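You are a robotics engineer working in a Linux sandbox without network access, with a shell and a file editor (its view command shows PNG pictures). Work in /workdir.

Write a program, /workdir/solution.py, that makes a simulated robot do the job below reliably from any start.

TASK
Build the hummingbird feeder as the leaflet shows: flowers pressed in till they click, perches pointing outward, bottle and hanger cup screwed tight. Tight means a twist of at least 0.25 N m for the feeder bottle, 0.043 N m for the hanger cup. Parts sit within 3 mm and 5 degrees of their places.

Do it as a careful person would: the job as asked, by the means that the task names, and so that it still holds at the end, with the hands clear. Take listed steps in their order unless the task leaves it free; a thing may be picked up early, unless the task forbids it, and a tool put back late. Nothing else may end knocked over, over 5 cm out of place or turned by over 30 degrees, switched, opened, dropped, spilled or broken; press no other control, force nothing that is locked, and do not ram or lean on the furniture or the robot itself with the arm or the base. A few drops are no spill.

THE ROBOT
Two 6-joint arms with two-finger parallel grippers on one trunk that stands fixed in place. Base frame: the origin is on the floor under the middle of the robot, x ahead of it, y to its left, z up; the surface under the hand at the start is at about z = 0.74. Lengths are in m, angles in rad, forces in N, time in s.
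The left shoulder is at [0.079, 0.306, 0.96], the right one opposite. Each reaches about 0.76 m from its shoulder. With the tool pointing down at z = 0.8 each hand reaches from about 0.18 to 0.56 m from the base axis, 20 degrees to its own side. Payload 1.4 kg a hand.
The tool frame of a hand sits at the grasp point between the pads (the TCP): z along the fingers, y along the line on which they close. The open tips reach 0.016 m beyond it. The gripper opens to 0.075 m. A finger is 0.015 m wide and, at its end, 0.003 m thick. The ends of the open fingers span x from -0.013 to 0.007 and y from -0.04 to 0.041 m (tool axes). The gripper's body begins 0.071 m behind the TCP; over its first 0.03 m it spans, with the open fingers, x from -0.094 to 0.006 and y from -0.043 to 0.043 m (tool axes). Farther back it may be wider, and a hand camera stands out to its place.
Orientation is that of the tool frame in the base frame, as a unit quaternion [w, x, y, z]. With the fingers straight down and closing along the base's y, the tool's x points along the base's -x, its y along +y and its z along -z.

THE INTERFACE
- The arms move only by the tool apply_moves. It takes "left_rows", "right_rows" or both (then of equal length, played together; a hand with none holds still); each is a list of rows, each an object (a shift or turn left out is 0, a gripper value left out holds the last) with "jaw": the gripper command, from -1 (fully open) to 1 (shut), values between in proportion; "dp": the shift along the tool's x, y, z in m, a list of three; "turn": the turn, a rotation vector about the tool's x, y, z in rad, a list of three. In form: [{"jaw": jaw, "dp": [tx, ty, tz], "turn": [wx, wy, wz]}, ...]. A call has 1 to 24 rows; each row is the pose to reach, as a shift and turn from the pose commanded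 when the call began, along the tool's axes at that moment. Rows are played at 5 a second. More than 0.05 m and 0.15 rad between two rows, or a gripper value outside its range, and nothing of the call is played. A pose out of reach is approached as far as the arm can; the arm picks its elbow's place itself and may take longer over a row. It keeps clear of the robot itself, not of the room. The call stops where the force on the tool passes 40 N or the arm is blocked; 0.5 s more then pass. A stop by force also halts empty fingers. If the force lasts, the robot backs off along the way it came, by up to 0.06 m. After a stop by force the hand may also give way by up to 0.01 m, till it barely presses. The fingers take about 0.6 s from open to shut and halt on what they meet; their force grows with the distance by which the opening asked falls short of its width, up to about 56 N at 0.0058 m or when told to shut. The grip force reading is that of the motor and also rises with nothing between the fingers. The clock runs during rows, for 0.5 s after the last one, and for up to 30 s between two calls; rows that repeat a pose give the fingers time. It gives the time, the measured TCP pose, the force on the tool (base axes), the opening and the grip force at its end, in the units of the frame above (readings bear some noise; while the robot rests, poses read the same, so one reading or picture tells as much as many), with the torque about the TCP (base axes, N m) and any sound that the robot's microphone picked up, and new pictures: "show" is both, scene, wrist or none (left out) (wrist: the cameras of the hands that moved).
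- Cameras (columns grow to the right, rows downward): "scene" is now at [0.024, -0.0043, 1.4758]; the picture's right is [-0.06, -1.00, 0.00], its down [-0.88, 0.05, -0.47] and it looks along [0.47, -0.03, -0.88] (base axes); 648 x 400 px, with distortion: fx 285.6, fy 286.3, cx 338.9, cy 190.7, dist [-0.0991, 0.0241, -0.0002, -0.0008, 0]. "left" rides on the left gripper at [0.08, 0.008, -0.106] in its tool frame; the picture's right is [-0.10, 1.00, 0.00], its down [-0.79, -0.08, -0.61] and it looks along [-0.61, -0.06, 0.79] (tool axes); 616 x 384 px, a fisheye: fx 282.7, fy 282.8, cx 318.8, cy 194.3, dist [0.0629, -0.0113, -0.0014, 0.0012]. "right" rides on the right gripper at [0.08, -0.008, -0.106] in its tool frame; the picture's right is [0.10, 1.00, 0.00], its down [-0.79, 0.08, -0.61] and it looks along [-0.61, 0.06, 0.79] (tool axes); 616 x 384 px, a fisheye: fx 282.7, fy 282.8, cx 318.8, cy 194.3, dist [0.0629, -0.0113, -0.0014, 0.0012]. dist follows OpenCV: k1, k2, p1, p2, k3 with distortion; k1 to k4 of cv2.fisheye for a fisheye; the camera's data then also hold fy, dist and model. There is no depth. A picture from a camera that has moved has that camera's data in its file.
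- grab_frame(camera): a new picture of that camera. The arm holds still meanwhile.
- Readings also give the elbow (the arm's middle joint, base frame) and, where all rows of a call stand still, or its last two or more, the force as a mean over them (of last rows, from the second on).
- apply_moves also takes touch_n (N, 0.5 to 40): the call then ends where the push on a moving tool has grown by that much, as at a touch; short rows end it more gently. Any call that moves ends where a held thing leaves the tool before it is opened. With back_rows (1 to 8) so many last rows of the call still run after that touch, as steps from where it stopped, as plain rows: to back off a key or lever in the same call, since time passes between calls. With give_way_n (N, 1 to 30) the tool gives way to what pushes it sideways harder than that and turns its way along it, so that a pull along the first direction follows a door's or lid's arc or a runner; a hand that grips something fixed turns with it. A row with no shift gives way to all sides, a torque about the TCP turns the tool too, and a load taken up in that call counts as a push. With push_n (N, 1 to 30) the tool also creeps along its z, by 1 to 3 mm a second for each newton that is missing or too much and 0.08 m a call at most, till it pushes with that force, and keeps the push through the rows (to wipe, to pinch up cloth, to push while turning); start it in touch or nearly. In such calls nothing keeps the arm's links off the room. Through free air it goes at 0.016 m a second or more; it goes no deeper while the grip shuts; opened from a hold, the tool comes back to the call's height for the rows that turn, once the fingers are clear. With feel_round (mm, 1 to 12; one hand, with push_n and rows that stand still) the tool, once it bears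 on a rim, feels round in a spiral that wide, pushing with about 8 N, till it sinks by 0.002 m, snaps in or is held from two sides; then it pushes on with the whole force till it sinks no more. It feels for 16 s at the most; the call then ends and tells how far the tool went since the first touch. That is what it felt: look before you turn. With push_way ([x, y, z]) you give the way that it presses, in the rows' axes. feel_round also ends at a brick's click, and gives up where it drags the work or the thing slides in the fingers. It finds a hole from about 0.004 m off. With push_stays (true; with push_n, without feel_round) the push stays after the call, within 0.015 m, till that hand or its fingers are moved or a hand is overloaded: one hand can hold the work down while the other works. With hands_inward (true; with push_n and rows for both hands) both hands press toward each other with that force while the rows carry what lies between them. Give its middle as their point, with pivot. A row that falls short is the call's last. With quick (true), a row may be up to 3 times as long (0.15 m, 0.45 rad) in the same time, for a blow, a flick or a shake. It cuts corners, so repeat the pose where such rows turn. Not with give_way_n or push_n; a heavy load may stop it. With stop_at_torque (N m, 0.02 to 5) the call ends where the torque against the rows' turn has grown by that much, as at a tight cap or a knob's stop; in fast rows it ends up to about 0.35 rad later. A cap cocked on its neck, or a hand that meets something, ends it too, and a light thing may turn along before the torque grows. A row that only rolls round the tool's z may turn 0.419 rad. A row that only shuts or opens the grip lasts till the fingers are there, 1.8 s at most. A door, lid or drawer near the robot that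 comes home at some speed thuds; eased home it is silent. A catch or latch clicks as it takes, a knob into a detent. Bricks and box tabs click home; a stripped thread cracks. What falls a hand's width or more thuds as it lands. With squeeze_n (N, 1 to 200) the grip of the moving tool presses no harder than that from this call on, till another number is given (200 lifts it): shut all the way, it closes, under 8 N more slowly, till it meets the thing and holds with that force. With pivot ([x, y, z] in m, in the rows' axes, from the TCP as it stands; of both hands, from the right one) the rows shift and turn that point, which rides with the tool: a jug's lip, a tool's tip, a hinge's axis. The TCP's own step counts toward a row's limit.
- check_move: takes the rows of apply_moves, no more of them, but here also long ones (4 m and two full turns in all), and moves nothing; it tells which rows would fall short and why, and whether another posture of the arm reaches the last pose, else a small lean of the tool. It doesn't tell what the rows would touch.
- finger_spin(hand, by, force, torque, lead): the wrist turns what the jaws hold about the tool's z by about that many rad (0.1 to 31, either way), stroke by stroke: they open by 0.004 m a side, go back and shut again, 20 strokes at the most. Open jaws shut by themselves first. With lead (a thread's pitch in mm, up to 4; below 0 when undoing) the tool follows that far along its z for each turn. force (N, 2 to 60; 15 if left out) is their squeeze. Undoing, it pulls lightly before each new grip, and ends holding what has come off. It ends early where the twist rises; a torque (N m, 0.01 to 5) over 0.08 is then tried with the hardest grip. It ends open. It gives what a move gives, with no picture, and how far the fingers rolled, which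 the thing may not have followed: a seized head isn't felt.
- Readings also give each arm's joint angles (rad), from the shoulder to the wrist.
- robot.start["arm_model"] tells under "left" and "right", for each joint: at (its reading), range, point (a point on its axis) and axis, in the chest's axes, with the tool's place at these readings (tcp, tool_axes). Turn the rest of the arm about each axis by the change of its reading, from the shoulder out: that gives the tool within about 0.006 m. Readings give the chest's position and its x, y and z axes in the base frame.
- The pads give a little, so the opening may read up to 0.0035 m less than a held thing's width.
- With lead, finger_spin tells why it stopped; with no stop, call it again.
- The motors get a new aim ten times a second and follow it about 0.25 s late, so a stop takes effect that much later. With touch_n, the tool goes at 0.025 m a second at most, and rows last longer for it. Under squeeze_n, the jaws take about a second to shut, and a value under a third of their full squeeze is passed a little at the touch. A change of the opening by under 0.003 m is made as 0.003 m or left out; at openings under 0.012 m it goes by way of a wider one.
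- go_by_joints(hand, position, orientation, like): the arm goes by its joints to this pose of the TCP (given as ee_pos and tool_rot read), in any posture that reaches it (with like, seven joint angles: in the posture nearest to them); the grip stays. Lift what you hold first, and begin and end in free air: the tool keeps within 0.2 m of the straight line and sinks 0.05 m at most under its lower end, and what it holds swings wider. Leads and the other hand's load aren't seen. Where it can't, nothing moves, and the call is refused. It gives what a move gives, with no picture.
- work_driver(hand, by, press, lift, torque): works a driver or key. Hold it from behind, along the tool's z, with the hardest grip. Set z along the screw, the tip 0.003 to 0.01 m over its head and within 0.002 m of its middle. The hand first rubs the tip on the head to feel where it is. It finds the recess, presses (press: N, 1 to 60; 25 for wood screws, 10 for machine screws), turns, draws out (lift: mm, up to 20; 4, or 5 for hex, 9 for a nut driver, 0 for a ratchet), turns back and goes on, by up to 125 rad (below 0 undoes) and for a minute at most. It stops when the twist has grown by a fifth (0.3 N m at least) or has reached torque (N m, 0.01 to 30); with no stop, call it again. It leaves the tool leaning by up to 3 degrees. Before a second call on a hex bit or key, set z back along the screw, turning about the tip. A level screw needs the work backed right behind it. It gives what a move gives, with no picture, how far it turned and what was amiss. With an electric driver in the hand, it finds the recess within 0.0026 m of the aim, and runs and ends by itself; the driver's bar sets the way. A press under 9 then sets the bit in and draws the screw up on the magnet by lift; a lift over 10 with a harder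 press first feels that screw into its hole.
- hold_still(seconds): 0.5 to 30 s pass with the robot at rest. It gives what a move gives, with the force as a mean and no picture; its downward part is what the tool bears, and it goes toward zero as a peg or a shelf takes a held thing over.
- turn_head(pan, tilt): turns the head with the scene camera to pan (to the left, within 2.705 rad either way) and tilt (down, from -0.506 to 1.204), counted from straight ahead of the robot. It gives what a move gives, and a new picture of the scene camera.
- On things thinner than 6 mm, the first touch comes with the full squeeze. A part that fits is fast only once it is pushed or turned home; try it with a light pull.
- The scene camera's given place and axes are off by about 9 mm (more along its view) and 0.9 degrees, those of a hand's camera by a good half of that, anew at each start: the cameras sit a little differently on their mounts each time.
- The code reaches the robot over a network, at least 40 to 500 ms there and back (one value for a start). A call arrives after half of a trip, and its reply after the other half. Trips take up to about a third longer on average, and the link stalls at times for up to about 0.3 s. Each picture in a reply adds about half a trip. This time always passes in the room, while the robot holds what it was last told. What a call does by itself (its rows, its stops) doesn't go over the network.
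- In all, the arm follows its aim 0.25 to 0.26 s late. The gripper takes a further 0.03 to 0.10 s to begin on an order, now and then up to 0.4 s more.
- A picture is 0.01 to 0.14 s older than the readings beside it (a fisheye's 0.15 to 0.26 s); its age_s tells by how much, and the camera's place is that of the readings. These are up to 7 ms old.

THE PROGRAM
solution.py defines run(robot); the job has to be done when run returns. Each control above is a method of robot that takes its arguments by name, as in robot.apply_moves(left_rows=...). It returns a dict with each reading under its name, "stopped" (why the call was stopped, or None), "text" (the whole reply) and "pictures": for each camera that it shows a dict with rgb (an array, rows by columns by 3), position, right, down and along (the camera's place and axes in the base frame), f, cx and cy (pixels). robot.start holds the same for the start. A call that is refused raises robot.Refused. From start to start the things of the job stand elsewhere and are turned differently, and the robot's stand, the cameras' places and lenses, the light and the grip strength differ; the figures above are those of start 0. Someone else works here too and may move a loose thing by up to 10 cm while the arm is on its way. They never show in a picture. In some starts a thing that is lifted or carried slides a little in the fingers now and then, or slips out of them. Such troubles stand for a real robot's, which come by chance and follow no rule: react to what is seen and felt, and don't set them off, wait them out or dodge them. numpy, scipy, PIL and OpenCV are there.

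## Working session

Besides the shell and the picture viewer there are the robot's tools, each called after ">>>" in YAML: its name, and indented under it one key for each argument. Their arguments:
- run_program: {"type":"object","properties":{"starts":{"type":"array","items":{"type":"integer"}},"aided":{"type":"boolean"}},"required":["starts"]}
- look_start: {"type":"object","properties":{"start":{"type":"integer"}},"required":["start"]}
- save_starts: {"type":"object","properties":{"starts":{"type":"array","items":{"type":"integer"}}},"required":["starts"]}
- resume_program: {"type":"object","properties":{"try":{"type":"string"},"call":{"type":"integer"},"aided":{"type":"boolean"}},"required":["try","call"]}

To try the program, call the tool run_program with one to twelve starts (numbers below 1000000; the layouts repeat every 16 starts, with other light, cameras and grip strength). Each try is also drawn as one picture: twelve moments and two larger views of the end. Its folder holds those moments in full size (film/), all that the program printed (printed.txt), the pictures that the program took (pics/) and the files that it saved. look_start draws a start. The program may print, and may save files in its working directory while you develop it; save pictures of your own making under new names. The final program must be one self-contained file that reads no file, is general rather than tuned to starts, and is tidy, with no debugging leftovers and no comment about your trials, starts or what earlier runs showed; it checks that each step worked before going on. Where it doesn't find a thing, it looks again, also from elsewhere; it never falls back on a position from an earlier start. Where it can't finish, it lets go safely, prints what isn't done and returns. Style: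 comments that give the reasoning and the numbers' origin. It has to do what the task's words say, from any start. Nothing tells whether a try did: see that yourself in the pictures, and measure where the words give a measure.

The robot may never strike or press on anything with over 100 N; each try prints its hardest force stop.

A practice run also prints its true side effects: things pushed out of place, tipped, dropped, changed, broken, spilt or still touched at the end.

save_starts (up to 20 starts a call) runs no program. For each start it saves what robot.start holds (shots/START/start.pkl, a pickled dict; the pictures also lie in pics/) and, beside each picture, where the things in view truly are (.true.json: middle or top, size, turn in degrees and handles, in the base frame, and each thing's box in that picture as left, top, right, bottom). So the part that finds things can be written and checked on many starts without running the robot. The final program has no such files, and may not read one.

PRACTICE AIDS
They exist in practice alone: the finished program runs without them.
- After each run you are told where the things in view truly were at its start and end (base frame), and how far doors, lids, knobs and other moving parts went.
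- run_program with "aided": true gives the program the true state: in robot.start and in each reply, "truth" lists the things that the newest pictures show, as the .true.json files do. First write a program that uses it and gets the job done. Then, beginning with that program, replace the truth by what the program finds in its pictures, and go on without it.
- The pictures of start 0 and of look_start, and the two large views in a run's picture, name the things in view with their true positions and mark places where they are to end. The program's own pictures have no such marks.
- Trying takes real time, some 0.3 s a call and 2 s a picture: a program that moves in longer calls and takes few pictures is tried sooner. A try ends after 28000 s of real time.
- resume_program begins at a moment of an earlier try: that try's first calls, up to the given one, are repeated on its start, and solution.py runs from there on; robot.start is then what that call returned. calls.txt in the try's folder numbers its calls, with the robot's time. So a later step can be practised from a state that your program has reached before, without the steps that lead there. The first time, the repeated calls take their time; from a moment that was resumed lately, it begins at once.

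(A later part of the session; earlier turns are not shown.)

>>> run_program:
  starts: [76,77,78,79,80,81,82,84,85,87,88,90]

```text
start 76: the program ran to its end; ended at 2357 s after 1411 calls; force stops 0; side effects: none; picture: runs/047_start76/film.png
truly, at the start (base frame, m): feeder basin middle [0.584, -0.025, 0.76], turned -93.0 degrees; feeder cover middle [0.49, 0.142, 0.749], turned -96.0 degrees; feeder perch middle [0.431, -0.034, 0.747], turned -175.0 degrees; feeder perch middle [0.644, -0.4, 0.757], turned 80.0 degrees; feeder perch middle [0.461, -0.42, 0.747], turned -9.0 degrees; feeder flower middle [0.387, 0.056, 0.752], turned -141.0 degrees; feeder flower middle [0.49, 0.253, 0.752], turned -15.0 degrees; feeder flower middle [0.541, 0.249, 0.752], turned -65.0 degrees; feeder bottle middle [0.383, -0.2, 0.768], turned -79.0 degrees; hanger cup middle [0.513, -0.279, 0.771], turned 106.0 degrees; bottle rack middle [0.475, -0.243, 0.755], turned -76.0 degrees; perch board middle [0.6, -0.305, 0.755], turned -90.0 degrees; flower board middle [0.61, 0.24, 0.752], turned -90.0 degrees
truly, at the end (base frame, m): feeder basin middle [0.428, 0.116, 0.76], turned -144.0 degrees; feeder cover middle [0.433, 0.109, 0.775], turned -144.0 degrees; feeder perch middle [0.401, 0.034, 0.761], turned -114.0 degrees; feeder perch middle [0.385, 0.174, 0.761], turned 126.0 degrees; feeder perch middle [0.514, 0.119, 0.761], turned 6.0 degrees; feeder flower middle [0.417, 0.072, 0.772], turned 160.0 degrees; feeder flower middle [0.409, 0.141, 0.772], turned -83.0 degrees; feeder flower middle [0.473, 0.114, 0.772], turned -144.0 degrees; feeder bottle middle [0.433, 0.109, 0.837], turned 9.0 degrees; hanger cup middle [0.433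, 0.109, 0.929], turned 38.0 degrees; bottle rack middle [0.462, -0.256, 0.755], turned -67.0 degrees; new diaphragm middle [0.51, -0.68, 0.749], turned -90.0 degrees
Trying again: no hand can mount the cover as it is held.
Trying again: the left camera does not find the perch.
Trying again: no hand can mount the perch as it is held.
Trying again: there is no way to take and mount a perch.
Trying again: there is no way to take and mount a perch.
undone [] real 2700 cpu 232

start 77: the program ran to its end; ended at 1513 s after 880 calls; force stops 0; side effects: none; picture: runs/047_start77/film.png
truly, at the start (base frame, m): feeder basin middle [0.502, -0.01, 0.76], turned 66.0 degrees; feeder cover middle [0.423, 0.231, 0.749], turned 110.0 degrees; feeder perch middle [0.571, -0.207, 0.759], turned -179.0 degrees; feeder perch middle [0.507, -0.164, 0.751], turned -27.0 degrees; feeder perch middle [0.527, -0.427, 0.747], turned 0.0 degrees; feeder flower middle [0.6, 0.213, 0.752], turned 142.0 degrees; feeder flower middle [0.521, 0.371, 0.752], turned 150.0 degrees; feeder flower middle [0.529, 0.13, 0.752], turned -28.0 degrees; feeder bottle middle [0.353, -0.377, 0.768], turned -139.0 degrees; hanger cup middle [0.361, -0.263, 0.771], turned 173.0 degrees; bottle rack middle [0.397, -0.231, 0.755], turned -98.0 degrees; perch board middle [0.542, -0.275, 0.755], turned -87.0 degrees; flower board middle [0.56, 0.256, 0.752], turned -92.0 degrees
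truly, at the end (base frame, m): feeder basin middle [0.384, 0.058, 0.76], turned 34.0 degrees; feeder cover middle [0.379, 0.066, 0.775], turned 34.0 degrees; feeder perch middle [0.299, 0.06, 0.761], turned -176.0 degrees; feeder perch middle [0.425, -0.002, 0.761], turned -56.0 degrees; feeder perch middle [0.416, 0.138, 0.761], turned 64.0 degrees; feeder flower middle [0.402, 0.032, 0.772], turned -146.0 degrees; feeder flower middle [0.398, 0.101, 0.772], turned 95.0 degrees; feeder flower middle [0.34, 0.063, 0.772], turned -57.0 degrees; feeder bottle middle [0.38, 0.065, 0.837], turned 114.0 degrees; hanger cup middle [0.38, 0.065, 0.929], turned 1.0 degrees; bottle rack middle [0.397, -0.231, 0.755], turned -98.0 degrees; new diaphragm middle [0.46, -0.68, 0.749], turned -90.0 degrees; perch board middle [0.542, -0.275, 0.755], turned -87.0 degrees; flower board middle [0.56, 0.256, 0.752], turned -92.0 degrees
undone [] real 1912 cpu 138

start 78: the program ran to its end; ended at 2189 s after 1326 calls; force stops 0; side effects: none; picture: runs/047_start78/film.png
truly, at the start (base frame, m): feeder basin middle [0.408, -0.007, 0.76], turned -88.0 degrees; feeder cover middle [0.308, 0.24, 0.749], turned 69.0 degrees; feeder perch middle [0.238, -0.103, 0.747], turned 125.0 degrees; feeder perch middle [0.449, -0.125, 0.747], turned -2.0 degrees; feeder perch middle [0.458, -0.423, 0.747], turned -155.0 degrees; feeder flower middle [0.409, 0.377, 0.752], turned 148.0 degrees; feeder flower middle [0.241, -0.003, 0.752], turned -133.0 degrees; feeder flower middle [0.439, 0.102, 0.752], turned -146.0 degrees; feeder bottle middle [0.266, -0.303, 0.772], turned -95.0 degrees; hanger cup middle [0.341, -0.439, 0.763], turned -10.0 degrees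; perch board middle [0.455, -0.28, 0.755], turned -90.0 degrees; bottle rack middle [0.346, -0.202, 0.755], turned -90.0 degrees; flower board middle [0.46, 0.24, 0.752], turned -90.0 degrees; new diaphragm middle [0.36, -0.68, 0.749], turned -90.0 degrees; feeder leaflet middle [0.608, 0.202, 0.873], turned -89.0 degrees; water filter leaflet middle [0.631, -0.24, 0.873], turned 90.0 degrees
truly, at the end (base frame, m): feeder basin middle [0.336, 0.044, 0.76], turned -122.0 degrees; feeder cover middle [0.343, 0.04, 0.775], turned -2.0 degrees; feeder perch middle [0.415, 0.078, 0.761], turned 28.0 degrees; feeder perch middle [0.341, -0.041, 0.761], turned -92.0 degrees; feeder perch middle [0.274, 0.083, 0.761], turned 148.0 degrees; feeder flower middle [0.309, 0.061, 0.772], turned -3.0 degrees; feeder flower middle [0.342, 0.0, 0.772], turned 59.0 degrees; feeder flower middle [0.379, 0.059, 0.772], turned 179.0 degrees; feeder bottle middle [0.343, 0.04, 0.837], turned -168.0 degrees; hanger cup middle [0.343, 0.04, 0.929], turned -62.0 degrees; new diaphragm middle [0.36, -0.68, 0.749], turned -90.0 degrees; perch board middle [0.455, -0.28, 0.755], turned -90.0 degrees; bottle rack middle [0.346, -0.202, 0.755], turned -90.0 degrees; flower board middle [0.46, 0.24, 0.752], turned -90.0 degrees
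Trying again: the left arm stopped: stopped in row 8 (left hand): the held thing left the tool; the commanded pose is now the measured one.
Trying again: the left fingers have not closed on the perch.
Trying again: the left fingers have not closed on the perch.
Trying again: the left fingers have not closed on the perch.
undone [] real 2636 cpu 215

start 79: the program ran to its end; ended at 1827 s after 1034 calls; force stops 0; side effects: none; picture: runs/047_start79/film.png
truly, at the start (base frame, m): feeder basin middle [0.502, -0.044, 0.76], turned 178.0 degrees; feeder cover middle [0.424, 0.169, 0.749], turned 5.0 degrees; feeder perch middle [0.558, -0.255, 0.765], turned 180.0 degrees; feeder perch middle [0.542, -0.517, 0.747], turned 173.0 degrees; feeder perch middle [0.578, -0.182, 0.747], turned -97.0 degrees; feeder flower middle [0.52, 0.343, 0.752], turned -121.0 degrees; feeder flower middle [0.589, 0.089, 0.76], turned -105.0 degrees; feeder flower middle [0.458, 0.284, 0.752], turned 152.0 degrees; feeder bottle middle [0.457, -0.128, 0.767], turned 76.0 degrees; hanger cup middle [0.387, -0.441, 0.763], turned -137.0 degrees; bottle rack middle [0.43, -0.26, 0.755], turned -90.0 degrees; perch board middle [0.555, -0.33, 0.755], turned -90.0 degrees; flower board middle [0.563, 0.193, 0.752], turned -91.0 degrees; water filter leaflet middle [0.731, -0.29, 0.873], turned 90.0 degrees
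truly, at the end (base frame, m): feeder basin middle [0.381, 0.048, 0.76], turned 136.0 degrees; feeder cover middle [0.375, 0.041, 0.775], turned -105.0 degrees; feeder perch middle [0.296, 0.061, 0.761], turned 166.0 degrees; feeder perch middle [0.432, 0.1, 0.761], turned 46.0 degrees; feeder perch middle [0.397, -0.037, 0.761], turned -74.0 degrees; feeder flower middle [0.386, 0.003, 0.772], turned 135.0 degrees; feeder flower middle [0.336, 0.051, 0.772], turned -135.0 degrees; feeder flower middle [0.403, 0.07, 0.772], turned 16.0 degrees; feeder bottle middle [0.375, 0.041, 0.837], turned 80.0 degrees; hanger cup middle [0.375, 0.041, 0.929], turned -36.0 degrees; bottle rack middle [0.43, -0.26, 0.755], turned -90.0 degrees; new diaphragm middle [0.46, -0.73, 0.749], turned -90.0 degrees; perch board middle [0.554, -0.33, 0.755], turned -90.0 degrees
Trying again: the flower has not clicked.
Trying again: the left camera does not find the bottle.
Trying again: the bottle is not where it was.
Trying again: the left arm stopped: out of reach.
undone [] real 2291 cpu 189

start 80: the program ran to its end; ended at 1474 s after 781 calls; force stops 0; side effects: none; picture: runs/047_start80/film.png
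truly, at the start (base frame, m): feeder basin middle [0.497, -0.066, 0.76], turned 170.0 degrees; feeder cover middle [0.427, 0.24, 0.749], turned -121.0 degrees; feeder perch middle [0.526, -0.517, 0.747], turned 135.0 degrees; feeder perch middle [0.503, -0.237, 0.754], turned 57.0 degrees; feeder perch middle [0.437, -0.424, 0.747], turned -76.0 degrees; feeder flower middle [0.537, 0.044, 0.752], turned 21.0 degrees; feeder flower middle [0.582, 0.303, 0.76], turned 163.0 degrees; feeder flower middle [0.595, 0.153, 0.752], turned -148.0 degrees; feeder bottle middle [0.36, -0.111, 0.767], turned 82.0 degrees; hanger cup middle [0.363, -0.239, 0.763], turned 65.0 degrees; bottle rack middle [0.43, -0.26, 0.755], turned -90.0 degrees; perch board middle [0.555, -0.33, 0.755], turned -90.0 degrees; flower board middle [0.559, 0.215, 0.752], turned -91.0 degrees
truly, at the end (base frame, m): feeder basin middle [0.385, 0.01, 0.76], turned 78.0 degrees; feeder cover middle [0.376, 0.012, 0.775], turned -161.0 degrees; feeder perch middle [0.35, 0.089, 0.761], turned 108.0 degrees; feeder perch middle [0.322, -0.049, 0.761], turned -132.0 degrees; feeder perch middle [0.456, -0.004, 0.761], turned -12.0 degrees; feeder flower middle [0.35, -0.018, 0.772], turned -72.0 degrees; feeder flower middle [0.364, 0.05, 0.772], turned -162.0 degrees; feeder flower middle [0.415, 0.004, 0.772], turned 19.0 degrees; feeder bottle middle [0.376, 0.012, 0.837], turned -98.0 degrees; hanger cup middle [0.376, 0.012, 0.929], turned -163.0 degrees; bottle rack middle [0.43, -0.26, 0.755], turned -90.0 degrees; new diaphragm middle [0.46, -0.73, 0.749], turned -90.0 degrees; perch board middle [0.555, -0.33, 0.755], turned -90.0 degrees; flower board middle [0.559, 0.215, 0.752],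 turned -91.0 degrees
undone [] real 1880 cpu 129

start 81: the program ran to its end; ended at 1644 s after 921 calls; force stops 0; side effects: none; picture: runs/047_start81/film.png
truly, at the start (base frame, m): feeder basin middle [0.469, -0.022, 0.76], turned 91.0 degrees; feeder cover middle [0.338, 0.165, 0.749], turned 26.0 degrees; feeder perch middle [0.54, -0.304, 0.754], turned -51.0 degrees; feeder perch middle [0.364, -0.39, 0.747], turned 105.0 degrees; feeder perch middle [0.495, -0.446, 0.754], turned -161.0 degrees; feeder flower middle [0.485, 0.329, 0.752], turned 28.0 degrees; feeder flower middle [0.302, 0.035, 0.752], turned -11.0 degrees; feeder flower middle [0.458, 0.178, 0.752], turned 105.0 degrees; feeder bottle middle [0.495, -0.15, 0.768], turned -173.0 degrees; hanger cup middle [0.391, -0.426, 0.767], turned 53.0 degrees; bottle rack middle [0.358, -0.231, 0.755], turned -103.0 degrees; perch board middle [0.505, -0.33, 0.755], turned -90.0 degrees; flower board middle [0.512, 0.223, 0.752], turned -101.0 degrees; water filter leaflet middle [0.681, -0.29, 0.873], turned 90.0 degrees; feeder leaflet middle [0.688, 0.159, 0.873], turned -90.0 degrees
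truly, at the end (base frame, m): feeder basin middle [0.352, 0.017, 0.76], turned 14.0 degrees; feeder cover middle [0.349, 0.026, 0.775], turned 134.0 degrees; feeder perch middle [0.37, -0.053, 0.761], turned -75.0 degrees; feeder perch middle [0.407, 0.083, 0.761], turned 44.0 degrees; feeder perch middle [0.271, 0.047, 0.761], turned 164.0 degrees; feeder flower middle [0.378, 0.054, 0.772], turned -15.0 degrees; feeder flower middle [0.359, -0.013, 0.772], turned 15.0 degrees; feeder flower middle [0.311, 0.037, 0.772], turned -105.0 degrees; feeder bottle middle [0.35, 0.026, 0.837], turned -84.0 degrees; hanger cup middle [0.35, 0.026, 0.929], turned -169.0 degrees; bottle rack middle [0.358, -0.231, 0.755], turned -103.0 degrees; new diaphragm middle [0.41, -0.73, 0.749], turned -90.0 degrees; perch board middle [0.505, -0.33, 0.755], turned -90.0 degrees; flower board middle [0.512, 0.223, 0.752], turned -101.0 degrees
Trying again: the left camera does not find the flower.
Trying again: there is no way to take and mount a flower.
Trying again: no hand can mount the hanger cup as it is held.
undone [] real 2087 cpu 243

start 82: the program ran to its end; ended at 2077 s after 985 calls; force stops 0; side effects: none; picture: runs/047_start82/film.png
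truly, at the start (base frame, m): feeder basin middle [0.584, -0.005, 0.76], turned 0.0 degrees; feeder cover middle [0.437, 0.076, 0.749], turned -97.0 degrees; feeder perch middle [0.62, -0.194, 0.751], turned 97.0 degrees; feeder perch middle [0.632, -0.33, 0.763], turned 62.0 degrees; feeder perch middle [0.413, -0.431, 0.747], turned -140.0 degrees; feeder flower middle [0.482, 0.232, 0.752], turned 18.0 degrees; feeder flower middle [0.559, 0.227, 0.752], turned 167.0 degrees; feeder flower middle [0.42, -0.042, 0.752], turned 5.0 degrees; feeder bottle middle [0.428, -0.244, 0.775], turned 72.0 degrees; hanger cup middle [0.448, -0.095, 0.763], turned 179.0 degrees; bottle rack middle [0.451, -0.247, 0.755], turned -104.0 degrees; perch board middle [0.618, -0.313, 0.755], turned -89.0 degrees; flower board middle [0.602, 0.247, 0.752], turned -101.0 degrees
truly, at the end (base frame, m): feeder basin middle [0.429, 0.091, 0.76], turned -31.0 degrees; feeder cover middle [0.433, 0.098, 0.775], turned -151.0 degrees; feeder perch middle [0.515, 0.098, 0.761], turned -1.0 degrees; feeder perch middle [0.394, 0.169, 0.761], turned 119.0 degrees; feeder perch middle [0.392, 0.029, 0.761], turned -120.0 degrees; feeder flower middle [0.413, 0.064, 0.772], turned -151.0 degrees; feeder flower middle [0.414, 0.134, 0.772], turned 30.0 degrees; feeder flower middle [0.473, 0.098, 0.772], turned -62.0 degrees; feeder bottle middle [0.433, 0.099, 0.837], turned 26.0 degrees; hanger cup middle [0.433, 0.099, 0.929], turned -3.0 degrees; bottle rack middle [0.451, -0.247, 0.755], turned -104.0 degrees; new diaphragm middle [0.51, -0.68, 0.749], turned -90.0 degrees
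Trying again: the flower has not clicked.
Trying again: no hand can mount the perch as it is held.
Trying again: no hand can mount the perch as it is held.
undone [] real 2438 cpu 151

start 84: the program ran to its end; ended at 2078 s after 1099 calls; force stops 0; side effects: none; picture: runs/047_start84/film.png
truly, at the start (base frame, m): feeder basin middle [0.46, -0.032, 0.76], turned -166.0 degrees; feeder cover middle [0.457, 0.195, 0.749], turned 37.0 degrees; feeder perch middle [0.566, -0.297, 0.751], turned -167.0 degrees; feeder perch middle [0.626, -0.204, 0.751], turned -91.0 degrees; feeder perch middle [0.526, -0.394, 0.747], turned 23.0 degrees; feeder flower middle [0.653, 0.291, 0.752], turned 4.0 degrees; feeder flower middle [0.601, 0.245, 0.76], turned 149.0 degrees; feeder flower middle [0.576, 0.31, 0.752], turned -147.0 degrees; feeder bottle middle [0.394, -0.251, 0.768], turned -122.0 degrees; hanger cup middle [0.549, -0.143, 0.767], turned -135.0 degrees; bottle rack middle [0.48, -0.26, 0.755], turned -90.0 degrees; flower board middle [0.61, 0.19, 0.752], turned -90.0 degrees; perch board middle [0.605, -0.33, 0.755], turned -90.0 degrees
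truly, at the end (base frame, m): feeder basin middle [0.44, 0.164, 0.76], turned 155.0 degrees; feeder cover middle [0.437, 0.157, 0.775], turned -84.0 degrees; feeder perch middle [0.356, 0.148, 0.761], turned -175.0 degrees; feeder perch middle [0.47, 0.23, 0.761], turned 65.0 degrees; feeder perch middle [0.484, 0.09, 0.761], turned -54.0 degrees; feeder flower middle [0.453, 0.192, 0.772], turned -175.0 degrees; feeder flower middle [0.397, 0.152, 0.772], turned 95.0 degrees; feeder flower middle [0.46, 0.123, 0.772], turned -175.0 degrees; feeder bottle middle [0.436, 0.156, 0.837], turned -33.0 degrees; hanger cup middle [0.436, 0.156, 0.929], turned -115.0 degrees; bottle rack middle [0.48, -0.26, 0.755], turned -90.0 degrees; new diaphragm middle [0.51, -0.73, 0.749], turned -90.0 degrees; perch board middle [0.605, -0.33, 0.755], turned -90.0 degrees
Trying again: the flower is not where it was.
Trying again: no hand can mount the perch as it is held.
Trying again: the right arm stopped: stopped in row 14 (right hand): the held thing left the tool; the commanded pose is now the measured one.
Trying again: no hand can mount the perch as it is held.
Trying again: the left camera does not find the hanger cup.
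undone [] real 2465 cpu 202

start 85: the program ran to its end; ended at 1791 s after 1040 calls; force stops 0; side effects: none; picture: runs/047_start85/film.png
truly, at the start (base frame, m): feeder basin middle [0.417, -0.17, 0.76], turned -90.0 degrees; feeder cover middle [0.274, 0.066, 0.749], turned 124.0 degrees; feeder perch middle [0.44, -0.293, 0.75], turned -40.0 degrees; feeder perch middle [0.389, -0.544, 0.747], turned 87.0 degrees; feeder perch middle [0.485, -0.41, 0.751], turned 160.0 degrees; feeder flower middle [0.274, -0.065, 0.752], turned -139.0 degrees; feeder flower middle [0.498, 0.204, 0.752], turned -34.0 degrees; feeder flower middle [0.386, 0.08, 0.752], turned 31.0 degrees; feeder bottle middle [0.29, -0.201, 0.768], turned 42.0 degrees; hanger cup middle [0.261, -0.406, 0.763], turned -107.0 degrees; bottle rack middle [0.33, -0.36, 0.755], turned -90.0 degrees; perch board middle [0.455, -0.43, 0.755], turned -90.0 degrees; water filter leaflet middle [0.631, -0.39, 0.873], turned 90.0 degrees; flower board middle [0.465, 0.119, 0.752], turned -85.0 degrees
truly, at the end (base frame, m): feeder basin middle [0.381, -0.083, 0.76], turned -152.0 degrees; feeder cover middle [0.385, -0.091, 0.775], turned 88.0 degrees; feeder perch middle [0.347, -0.019, 0.761], turned 118.0 degrees; feeder perch middle [0.341, -0.16, 0.761], turned -122.0 degrees; feeder perch middle [0.466, -0.094, 0.761], turned -2.0 degrees; feeder flower middle [0.424, -0.092, 0.772], turned -92.0 degrees; feeder flower middle [0.363, -0.125, 0.772], turned -31.0 degrees; feeder flower middle [0.366, -0.055, 0.772], turned -153.0 degrees; feeder bottle middle [0.385, -0.091, 0.837], turned -163.0 degrees; hanger cup middle [0.385, -0.091, 0.929], turned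 120.0 degrees; bottle rack middle [0.33, -0.36, 0.755], turned -90.0 degrees; perch board middle [0.455, -0.43, 0.755], turned -90.0 degrees; water filter leaflet middle [0.631, -0.39, 0.873], turned 90.0 degrees; new diaphragm middle [0.36, -0.83, 0.749], turned -90.0 degrees
Trying again: the flower has not clicked.
Trying again: the flower is not where it was.
Trying again: the left arm cannot reach that far.
undone [] real 2231 cpu 200

start 87: the program ran to its end; ended at 1492 s after 918 calls; force stops 0; side effects: none; picture: runs/047_start87/film.png
truly, at the start (base frame, m): feeder basin middle [0.475, 0.03, 0.76], turned -91.0 degrees; feeder cover middle [0.402, 0.311, 0.749], turned -42.0 degrees; feeder perch middle [0.551, -0.126, 0.755], turned 151.0 degrees; feeder perch middle [0.551, -0.259, 0.755], turned 124.0 degrees; feeder perch middle [0.554, -0.395, 0.747], turned -71.0 degrees; feeder flower middle [0.468, 0.187, 0.752], turned 139.0 degrees; feeder flower middle [0.514, 0.364, 0.752], turned 28.0 degrees; feeder flower middle [0.408, 0.132, 0.752], turned -102.0 degrees; feeder bottle middle [0.345, -0.261, 0.768], turned 66.0 degrees; hanger cup middle [0.429, -0.304, 0.763], turned 86.0 degrees; bottle rack middle [0.43, -0.16, 0.755], turned -90.0 degrees; perch board middle [0.555, -0.23, 0.755], turned -90.0 degrees; flower board middle [0.56, 0.29, 0.752], turned -90.0 degrees; water filter leaflet middle [0.731, -0.19, 0.873], turned 90.0 degrees; feeder leaflet middle [0.729, 0.25, 0.873], turned -90.0 degrees
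truly, at the end (base frame, m): feeder basin middle [0.386, 0.048, 0.76], turned 147.0 degrees; feeder cover middle [0.382, 0.042, 0.775], turned -93.0 degrees; feeder perch middle [0.3, 0.045, 0.761], turned 177.0 degrees; feeder perch middle [0.425, 0.11, 0.761], turned 57.0 degrees; feeder perch middle [0.418, -0.031, 0.761], turned -62.0 degrees; feeder flower middle [0.403, 0.075, 0.772], turned 25.0 degrees; feeder flower middle [0.399, 0.006, 0.772], turned -92.0 degrees; feeder flower middle [0.341, 0.043, 0.772], turned 88.0 degrees; feeder bottle middle [0.381, 0.041, 0.837], turned 170.0 degrees; hanger cup middle [0.381, 0.041, 0.929], turned -3.0 degrees; new diaphragm middle [0.46, -0.63, 0.749], turned -90.0 degrees; flower board middle [0.56, 0.29, 0.752], turned -90.0 degrees; bottle rack middle [0.43, -0.16, 0.755], turned -90.0 degrees
undone [] real 1949 cpu 154

start 88: the program ran to its end; ended at 1551 s after 875 calls; force stops 0; side effects: none; picture: runs/047_start88/film.png
truly, at the start (base frame, m): feeder basin middle [0.36, 0.009, 0.76], turned -95.0 degrees; feeder cover middle [0.265, 0.178, 0.749], turned -83.0 degrees; feeder perch middle [0.396, -0.25, 0.763], turned -15.0 degrees; feeder perch middle [0.255, -0.398, 0.747], turned 49.0 degrees; feeder perch middle [0.387, -0.17, 0.763], turned -13.0 degrees; feeder flower middle [0.283, 0.27, 0.752], turned 92.0 degrees; feeder flower middle [0.336, 0.201, 0.752], turned 170.0 degrees; feeder flower middle [0.187, 0.082, 0.752], turned 134.0 degrees; feeder bottle middle [0.184, -0.175, 0.768], turned -1.0 degrees; hanger cup middle [0.259, -0.213, 0.771], turned 122.0 degrees; bottle rack middle [0.25, -0.21, 0.755], turned -100.0 degrees; perch board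 middle [0.404, -0.266, 0.755], turned -78.0 degrees; water filter leaflet middle [0.581, -0.24, 0.873], turned 90.0 degrees; flower board middle [0.385, 0.239, 0.752], turned -95.0 degrees; feeder leaflet middle [0.564, 0.2, 0.873], turned -92.0 degrees
truly, at the end (base frame, m): feeder basin middle [0.34, 0.029, 0.76], turned -121.0 degrees; feeder cover middle [0.348, 0.025, 0.775], turned 118.0 degrees; feeder perch middle [0.278, 0.067, 0.761], turned 149.0 degrees; feeder perch middle [0.346, -0.057, 0.761], turned -90.0 degrees; feeder perch middle [0.419, 0.064, 0.761], turned 29.0 degrees; feeder flower middle [0.313, 0.045, 0.772], turned 58.0 degrees; feeder flower middle [0.346, -0.015, 0.772], turned -1.0 degrees; feeder flower middle [0.383, 0.044, 0.772], turned 147.0 degrees; feeder bottle middle [0.347, 0.024, 0.837], turned 120.0 degrees; hanger cup middle [0.347, 0.024, 0.929], turned 148.0 degrees; new diaphragm middle [0.31, -0.68, 0.749], turned -90.0 degrees; perch board middle [0.404, -0.266, 0.755], turned -78.0 degrees; bottle rack middle [0.25, -0.21, 0.755], turned -100.0 degrees; flower board middle [0.385, 0.239, 0.752], turned -95.0 degrees; valve leaflet middle [0.579, -0.68, 0.873], turned -90.0 degrees; water filter leaflet middle [0.583, -0.239, 0.873], turned 90.0 degrees
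undone [] real 1980 cpu 145

start 90: the program ran to its end; ended at 5050 s after 2827 calls; force stops 0; side effects: hb hanger on the floor; picture: runs/047_start90/film.png
truly, at the start (base frame, m): feeder basin middle [0.429, -0.064, 0.76], turned -89.0 degrees; feeder cover middle [0.309, 0.177, 0.749], turned -150.0 degrees; feeder perch middle [0.285, -0.237, 0.747], turned -117.0 degrees; feeder perch middle [0.568, -0.313, 0.753], turned 108.0 degrees; feeder perch middle [0.383, -0.503, 0.747], turned -34.0 degrees; feeder flower middle [0.509, 0.04, 0.752], turned -125.0 degrees; feeder flower middle [0.42, 0.263, 0.752], turned -95.0 degrees; feeder flower middle [0.334, -0.084, 0.752], turned -4.0 degrees; feeder bottle middle [0.362, -0.308, 0.776], turned 89.0 degrees; hanger cup middle [0.331, -0.369, 0.771], turned -132.0 degrees; bottle rack middle [0.37, -0.303, 0.755], turned -105.0 degrees; perch board middle [0.505, -0.33, 0.755], turned -90.0 degrees; flower board middle [0.51, 0.19, 0.752], turned -90.0 degrees; water filter leaflet middle [0.681, -0.29, 0.873], turned 90.0 degrees; feeder leaflet middle [0.685, 0.15, 0.873], turned -89.0 degrees
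truly, at the end (base frame, m): feeder basin middle [0.363, 0.005, 0.76], turned 38.0 degrees; feeder cover middle [0.358, 0.012, 0.775], turned 38.0 degrees; feeder perch middle [0.278, 0.001, 0.761], turned -172.0 degrees; feeder perch middle [0.408, -0.052, 0.761], turned -52.0 degrees; feeder perch middle [0.389, 0.087, 0.761], turned 68.0 degrees; feeder flower middle [0.383, -0.02, 0.772], turned 99.0 degrees; feeder flower middle [0.373, 0.049, 0.772], turned -22.0 degrees; feeder flower middle [0.318, 0.006, 0.772], turned -24.0 degrees; feeder bottle middle [0.358, 0.012, 0.837], turned 153.0 degrees; bottle rack middle [0.375, -0.325, 0.755], turned -106.0 degrees; perch board middle [0.505, -0.33, 0.755], turned -90.0 degrees; new diaphragm middle [0.41, -0.73, 0.749], turned -90.0 degrees; flower board middle [0.51, 0.19, 0.752], turned -90.0 degrees
Trying again: the right hand does not get to the bottle.
Trying again: the right hand does not get to the bottle.
Trying again: the left hand does not get to the bottle.
Trying again: there is no way to take and mount a hanger cup.
Trying again: there is no way to take and mount a hanger cup.
Trying again: there is no way to take and mount a hanger cup.
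Trying again: there is no way to take and mount a hanger cup.
Trying again: there is no way to take and mount a hanger cup.
Trying again: there is no way to take and mount a hanger cup.
Trying again: there is no way to take and mount a hanger cup.
Trying again: there is no way to take and mount a hanger cup.
Trying again: there is no way to take and mount a hanger cup.
Trying again: there is no way to take and mount a hanger cup.
Trying again: there is no way to take and mount a hanger cup.
Trying again: there is no way to take and mount a hanger cup.
Giving up there is no way to take and mount a hanger cup
undone ['hanger cup'] real 4672 cpu 641
```

```bash
cd /workdir/runs; grep -n "IDENT" 047_start90/log.txt | head -14 | cut -c1-130; n=$(grep -n "stage bottle" 047_start90/log.txt | head -1 | cut -d: -f1); sed -n "$n,+62p" 047_start90/log.txt | cut -c1-190
```

```text
22:[59] IDENT at [0.299 0.184] -> cover(293.5 179.1 -0.0 | yaw 1.0 tilt 0.1) [0.83 0.83 0.83 0.83 0.83 0.82] 10.0s
24:[66] IDENT at [ 0.347 -0.272] -> bottle(276.8 -306.7 37.0 | yaw 178.9 tilt 89.2) [0.55 0.54 0.44 0.42 0.35 0.32] 10.7s
28:[73] IDENT at [ 0.332 -0.389] -> cup(299.4 -351.2 31.4 | yaw 43.7 tilt 89.6) [0.74 0.74 0.73 0.73 0.73 0.72] 10.3s
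32:[80] IDENT at [0.506 0.046] -> flower8(493.5 41.0 0.0 | yaw 24.7 tilt 0.1) [0.92 0.92 0.92 0.91 0.91 0.91] 1.9s
36:[86] IDENT at [0.41  0.256] -> flower6(404.2 266.0 -1.1 | yaw 176.0 tilt 1.3) [0.89 0.87 0.87 0.87 0.86 0.86] 1.7s
40:[94] IDENT at [ 0.32  -0.071] -> flower4(321.3 -84.3 -0.8 | yaw 146.9 tilt 2.4) [0.84 0.83 0.82 0.82 0.81 0.8 ] 2.2s
42:[101] IDENT at [ 0.371 -0.509] -> perch9(354.1 -492.3 3.5 | yaw -33.7 tilt 36.1) [0.89 0.89 0.88 0.88 0.51 0.4 ] 13.0s
46:[108] IDENT at [ 0.281 -0.221] -> perch7(283.7 -218.6 1.2 | yaw -115.0 tilt 35.6) [0.82 0.8  0.8  0.8  0.8  0.79] 18.6s
48:[115] IDENT at [ 0.545 -0.32 ] -> perch5(547.9 -330.6 6.0 | yaw 111.3 tilt 78.0) [0.86 0.86 0.85 0.85 0.85 0.85] 11.7s
50:[121] IDENT at [0.492 0.187] -> flowerB(497.2 194.4 -0.6 | yaw 90.8 tilt 0.1) [0.71 0.71 0.7  0.36 0.35 0.34] 8.9s
56:[128] IDENT at [ 0.489 -0.326] -> perchB(495.8 -330.7 -0.1 | yaw -89.3 tilt 0.1) [0.59 0.59 0.59 0.47 0.46 0.46] 2.7s
63:[134] IDENT at [ 0.354 -0.302] -> None [0.5  0.5  0.5  0.42 0.42 0.42] 4.2s
67:[137] IDENT at [ 0.354 -0.302] -> None [0.51 0.51 0.51 0.42 0.42 0.42] 2.2s
108:[178] IDENT at [ 0.354 -0.302] -> None [0.49 0.49 0.49 0.4  0.4  0.4 ] 1.5s
[503] CHECKPOINT stage bottle t=839 cpu=96
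[503] >work_through 
[507] obs S basin ok sup 0.77 n 423 rel [1.8 0.3 -0.1 mm -0.2 0.1 -0.3 deg] own 1.5 0.1s
[510] obs R bottle ok sup 0.44 n 120 rel [-0.1 -0.1 0.0 mm -0.0 0.0 0.0 deg] own 0.0 0.1s
[510] obs R cup NO sup 0.42 n 23 rel [0.0 0.0 0.0 mm 0.0 0.0 0.0 deg] own 0.0 0.0s
[513] obs R bottle ok sup 0.45 n 123 rel [-0.0 -0.0 0.0 mm 0.0 -0.0 0.0 deg] own 0.0 0.0s
[513] obs R cup NO sup 0.39 n 26 rel [0.0 0.0 0.0 mm 0.0 0.0 0.0 deg] own 0.0 0.0s
[513] IDENT at [ 0.357 -0.302] -> None [0.48 0.48 0.48 0.2  0.2  0.2 ] 1.1s
[516] obs R bottle ok sup 0.46 n 120 rel [-0.0 -0.0 -0.0 mm -0.0 -0.0 0.0 deg] own 0.0 0.0s
[516] obs R cup NO sup 0.47 n 22 rel [0.0 0.0 0.0 mm 0.0 0.0 0.0 deg] own 0.0 0.0s
[516] IDENT at [ 0.357 -0.302] -> None [0.49 0.49 0.49 0.19 0.19 0.19] 1.1s
[516] <plan_slide (341.2 17.5 2.1 | yaw -59.5 tilt 0.1) unease 0.0 edge 0.229 none
[516] <plan 
[516] >grasp right bottle (277.8 -307.1 36.2 | yaw 178.8 tilt 89.6) k346 w55 at [ 4.636  0.    78.758] z [-0.966  0.     0.259] open 71 tilt 15 c 0.1
[521] obs R bottle ok sup 0.44 0.45 0.40 0.10 0.05 n 167 rel [-0.4 0.0 -0.4 mm 0.1 -0.0 -0.0 deg] own 0.1 0.3s
[524] settle r NO 2 [-2.9 0.0 -0.4 mm 0.0 -0.5 -0.0 deg] -> [-1.7 -0.4 -0.2 mm 0.2 -0.2 -0.1 deg]
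[525] obs R bottle ok sup 0.31 0.39 0.42 0.16 0.08 n 163 rel [1.5 0.5 0.6 mm 0.1 -0.3 0.0 deg] own 0.3 0.7s
[531] settle r NO 5 [-3.8 0.0 5.9 mm 0.1 -0.7 0.6 deg] -> [-3.4 -0.3 5.7 mm 0.3 -1.8 0.6 deg]
[531] FAILED the right hand does not get to the bottle
[531] <watch 0/0 in base (-0.0 -0.0 22.8 | yaw -111.8 tilt 0.0) sd [0.3 0.3 3.3 mm 0.3 0.3 0.0 deg] F []
[538] obs L basin ok sup 0.66 n 651 rel [-1.1 2.3 0.3 mm 0.1 0.3 -0.1 deg] own 0.3 0.4s
[538] obs L bottle NO sup 0.02 0.04 0.04 0.04 0.04 0.12 0.04 0.04 0.05 0.04 0.04 0.00 0.01 0.04 n 131 rel [0.0 0.0 0.0 mm 0.0 0.0 0.0 deg] own 0.0 0.8s
[538] <watch 1/1 in base (0.0 0.0 23.4 | yaw -111.8 tilt 0.0) sd [0.3 0.3 2.0 mm 0.3 0.3 0.0 deg] F 1.2
[543] obs L basin ok sup 0.65 0.65 n 548 rel [-1.5 -1.7 -1.5 mm -0.2 0.2 0.2 deg] own 0.3 0.5s
[543] obs L bottle NO sup 0.07 0.09 0.07 0.07 0.07 0.05 0.08 0.09 0.08 0.10 0.10 0.14 0.05 0.09 n 136 rel [0.0 0.0 0.0 mm 0.0 0.0 0.0 deg] own 0.0 0.5s
[543] <watch 1/1 in base (0.0 0.0 23.7 | yaw -111.8 tilt 0.0) sd [0.3 0.3 0.7 mm 0.2 0.3 0.0 deg] F -1.0
[547] obs S basin ok sup 0.78 n 428 rel [0.0 -0.1 0.1 mm -0.1 0.0 0.0 deg] own 0.1 0.2s
[550] obs R cup ok sup 0.58 n 40 rel [0.1 0.3 -1.1 mm 0.2 0.3 0.4 deg] own 0.3 0.0s
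[554] obs R cup ok sup 0.51 n 110 rel [-0.7 0.2 0.2 mm -0.1 -0.2 -0.2 deg] own 0.1 0.2s
[554] obs R bottle ok sup 0.47 n 169 rel [0.4 -0.9 -0.3 mm -0.7 -0.1 0.0 deg] own 1.1 0.0s
[554] IDENT at [ 0.359 -0.272] -> bottle(277.2 -306.3 36.1 | yaw 179.4 tilt 89.4) [0.55 0.52 0.49 0.4  0.38 0.36] 6.8s
[557] obs R bottle ok sup 0.49 n 137 rel [-0.0 -0.2 0.2 mm -0.1 -0.1 0.0 deg] own 0.2 0.1s
[557] obs R cup NO sup 0.35 n 23 rel [0.0 0.0 0.0 mm 0.0 0.0 0.0 deg] own 0.0 0.1s
[560] obs R bottle ok sup 0.46 n 136 rel [0.1 -0.2 0.1 mm -0.1 -0.1 0.0 deg] own 0.2 0.0s
[560] obs R cup NO sup 0.46 n 25 rel [0.0 0.0 0.0 mm 0.0 0.0 0.0 deg] own 0.0 0.0s
[560] IDENT at [ 0.354 -0.302] -> None [0.48 0.48 0.48 0.44 0.44 0.42] 1.4s
[563] obs R bottle ok sup 0.48 n 137 rel [0.1 -0.2 -0.0 mm -0.1 -0.0 0.0 deg] own 0.2 0.0s
[563] obs R cup NO sup 0.41 n 25 rel [0.0 0.0 0.0 mm 0.0 0.0 0.0 deg] own 0.0 0.0s
[563] IDENT at [ 0.354 -0.302] -> None [0.48 0.48 0.48 0.41 0.41 0.41] 2.0s
[563] <plan_slide (341.3 17.5 1.7 | yaw -59.5 tilt 0.1) unease 0.0 edge 0.229 none
[563] <plan 
[563] >grasp right bottle (277.4 -305.9 36.4 | yaw 179.9 tilt 89.6) k284 w55 at [ 3.394 -3.394 56.   ] z [-0.707  0.707  0.   ] open 71 tilt 45 c 0.8
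[567] obs R bottle ok sup 0.46 0.53 0.41 0.12 0.18 n 181 rel [-0.2 0.9 -0.6 mm 0.8 0.0 -0.0 deg] own 0.9 0.2s
[570] settle r NO 2 [-2.8 0.2 7.3 mm 0.4 -0.5 1.5 deg] -> [-3.0 1.4 6.6 mm 0.4 -0.7 1.4 deg]
[571] obs R bottle ok sup 0.35 0.49 0.42 0.13 0.10 n 185 rel [0.1 1.0 -0.2 mm 0.1 0.0 -0.0 deg] own 0.5 0.2s
[572] >take_aim right lag [-25.  41.  27. -80.  -9.  12.] F [ 0.9  6.8 14.2]
[578] settle r NO 5 [-2.0 12.7 15.6 mm -1.5 -0.0 3.3 deg] -> [-1.3 12.1 15.3 mm -2.3 -2.3 5.0 deg]
[578] FAILED the right hand does not get to the bottle
[578] <watch 0/0 in base (0.0 -0.0 22.8 | yaw -118.5 tilt 0.0) sd [0.3 0.3 3.3 mm 0.3 0.3 0.0 deg] F []
[584] obs L basin ok sup 0.70 n 617 rel [-0.9 -1.2 0.0 mm -0.2 -0.0 0.1 deg] own 0.2 0.3s
[584] obs L bottle NO sup 0.02 0.07 0.07 0.04 0.04 0.06 0.07 0.07 0.04 0.06 0.07 0.03 0.01 0.07 n 123 rel [0.0 0.0 0.0 mm 0.0 0.0 0.0 deg] own 0.0 0.7s
[584] <watch 1/1 in base (-0.0 0.0 22.6 | yaw -118.5 tilt 0.0) sd [0.3 0.3 1.8 mm 0.3 0.3 0.0 deg] F 0.8
[587] obs L basin ok sup 0.77 n 716 rel [-0.5 -0.8 0.3 mm -0.1 0.2 0.1 deg] own 0.1 0.5s
[587] obs L bottle NO sup 0.08 0.08 0.08 0.10 0.12 0.10 0.00 0.08 0.06 0.06 0.06 0.05 0.11 0.08 n 77 rel [0.0 0.0 0.0 mm 0.0 0.0 0.0 deg] own 0.0 0.9s
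[587] <watch 1/1 in base (-0.0 0.0 22.7 | yaw -118.5 tilt 0.0) sd [0.3 0.3 0.8 mm 0.2 0.2 0.0 deg] F 0.0
[591] obs S basin ok sup 0.78 n 427 rel [-0.0 -0.1 0.1 mm -0.1 0.0 -0.0 deg] own 0.0 0.2s
[594] obs R cup NO sup 0.03 n 38 rel [0.0 0.0 0.0 mm 0.0 0.0 0.0 deg] own 0.0 0.1s
[598] obs R cup NO sup 0.12 n 120 rel [0.0 0.0 0.0 mm 0.0 0.0 0.0 deg] own 0.0 0.0s
[598] obs R bottle ok sup 0.63 n 143 rel [1.0 -1.2 -0.4 mm -0.8 -0.6 0.0 deg] own 1.6 0.1s
[598] IDENT at [ 0.38  -0.287] -> bottle(277.6 -320.8 37.9 | yaw -1.7 tilt 90.4) [0.63 0.61 0.58 0.53 0.52 0.44] 9.2s
[601] obs R bottle ok sup 0.56 n 133 rel [-1.3 1.0 0.5 mm 0.5 0.8 -0.0 deg] own 1.6 0.0s
[601] obs R cup NO sup 0.13 n 15 rel [0.0 0.0 0.0 mm 0.0 0.0 0.0 deg] own 0.0 0.0s
[604] obs R bottle ok sup 0.54 n 133 rel [0.3 0.1 0.2 mm -0.1 -0.1 -0.0 deg] own 0.2 0.1s
```

```bash
cd /workdir/runs/047_start90; ls pics | sed -n 1,400p | awk -F_ '{print $1}' | tail -1; ls pics | head -3; python3 - <<'EOF'
import cv2,glob,re,numpy as np
calls=[l for l in open('calls.txt') if 'grab_frame' in l or 'turn_head' in l]
print(calls[0][:200]);
ps=sorted(glob.glob('pics/*.png'));print(len(ps),len(calls))
idx={int(re.match(r'\s*(\d+)',l).group(1)):i for i,l in enumerate(calls)}
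print([ (k,v) for k,v in idx.items() if 128<k<140 or 515<k<530])
EOF
cat /workdir/dev/zoom.py | head -20
```

```text
1631
000_left.json
000_left.png
000_right.json
1 1.2 s turn_head

720 717
[(131, 35), (134, 36), (137, 37), (516, 125), (521, 126), (525, 127)]
import sys,glob,cv2,numpy as np
# zoom.py RUN x0 y0 x1 y1 scale call...
run=glob.glob('/workdir/runs/'+sys.argv[1].replace(':','_start')+('' if ':' in sys.argv[1] else '_*'))[0]
x0,y0,x1,y1,z=map(float,sys.argv[2:7]);ims=[]
calls=[int(l.split()[0]) for l in open(run+'/calls.txt') if 'grab_frame' in l or 'turn_head' in l]
fs=sorted((f for f in glob.glob(f'{run}/pics/*.png') if '/000_' not in f),key=lambda f:int(f.split('/')[-1].split('_')[0]));calls=calls[-len(fs):]
for c in sys.argv[7:]:
    f=[f for k,f in zip(calls,fs) if k>=int(c)][0]
    im=cv2.imread(f)[int(y0):int(y1),int(x0):int(x1)];im=(255*(im/255.)**.6).astype(np.uint8)
    im=cv2.resize(im,None,fx=z,fy=z,interpolation=cv2.INTER_CUBIC);cv2.putText(im,c,(3,12),0,.45,(255,255,255),1);ims.append(im)
cv2.imwrite('/workdir/tmp/a.png',np.hstack(ims))
```

```bash
cd /workdir/dev; python3 zoom.py 047:90 130 10 500 330 1.3 131 134 137
```

```text
(no output)
```

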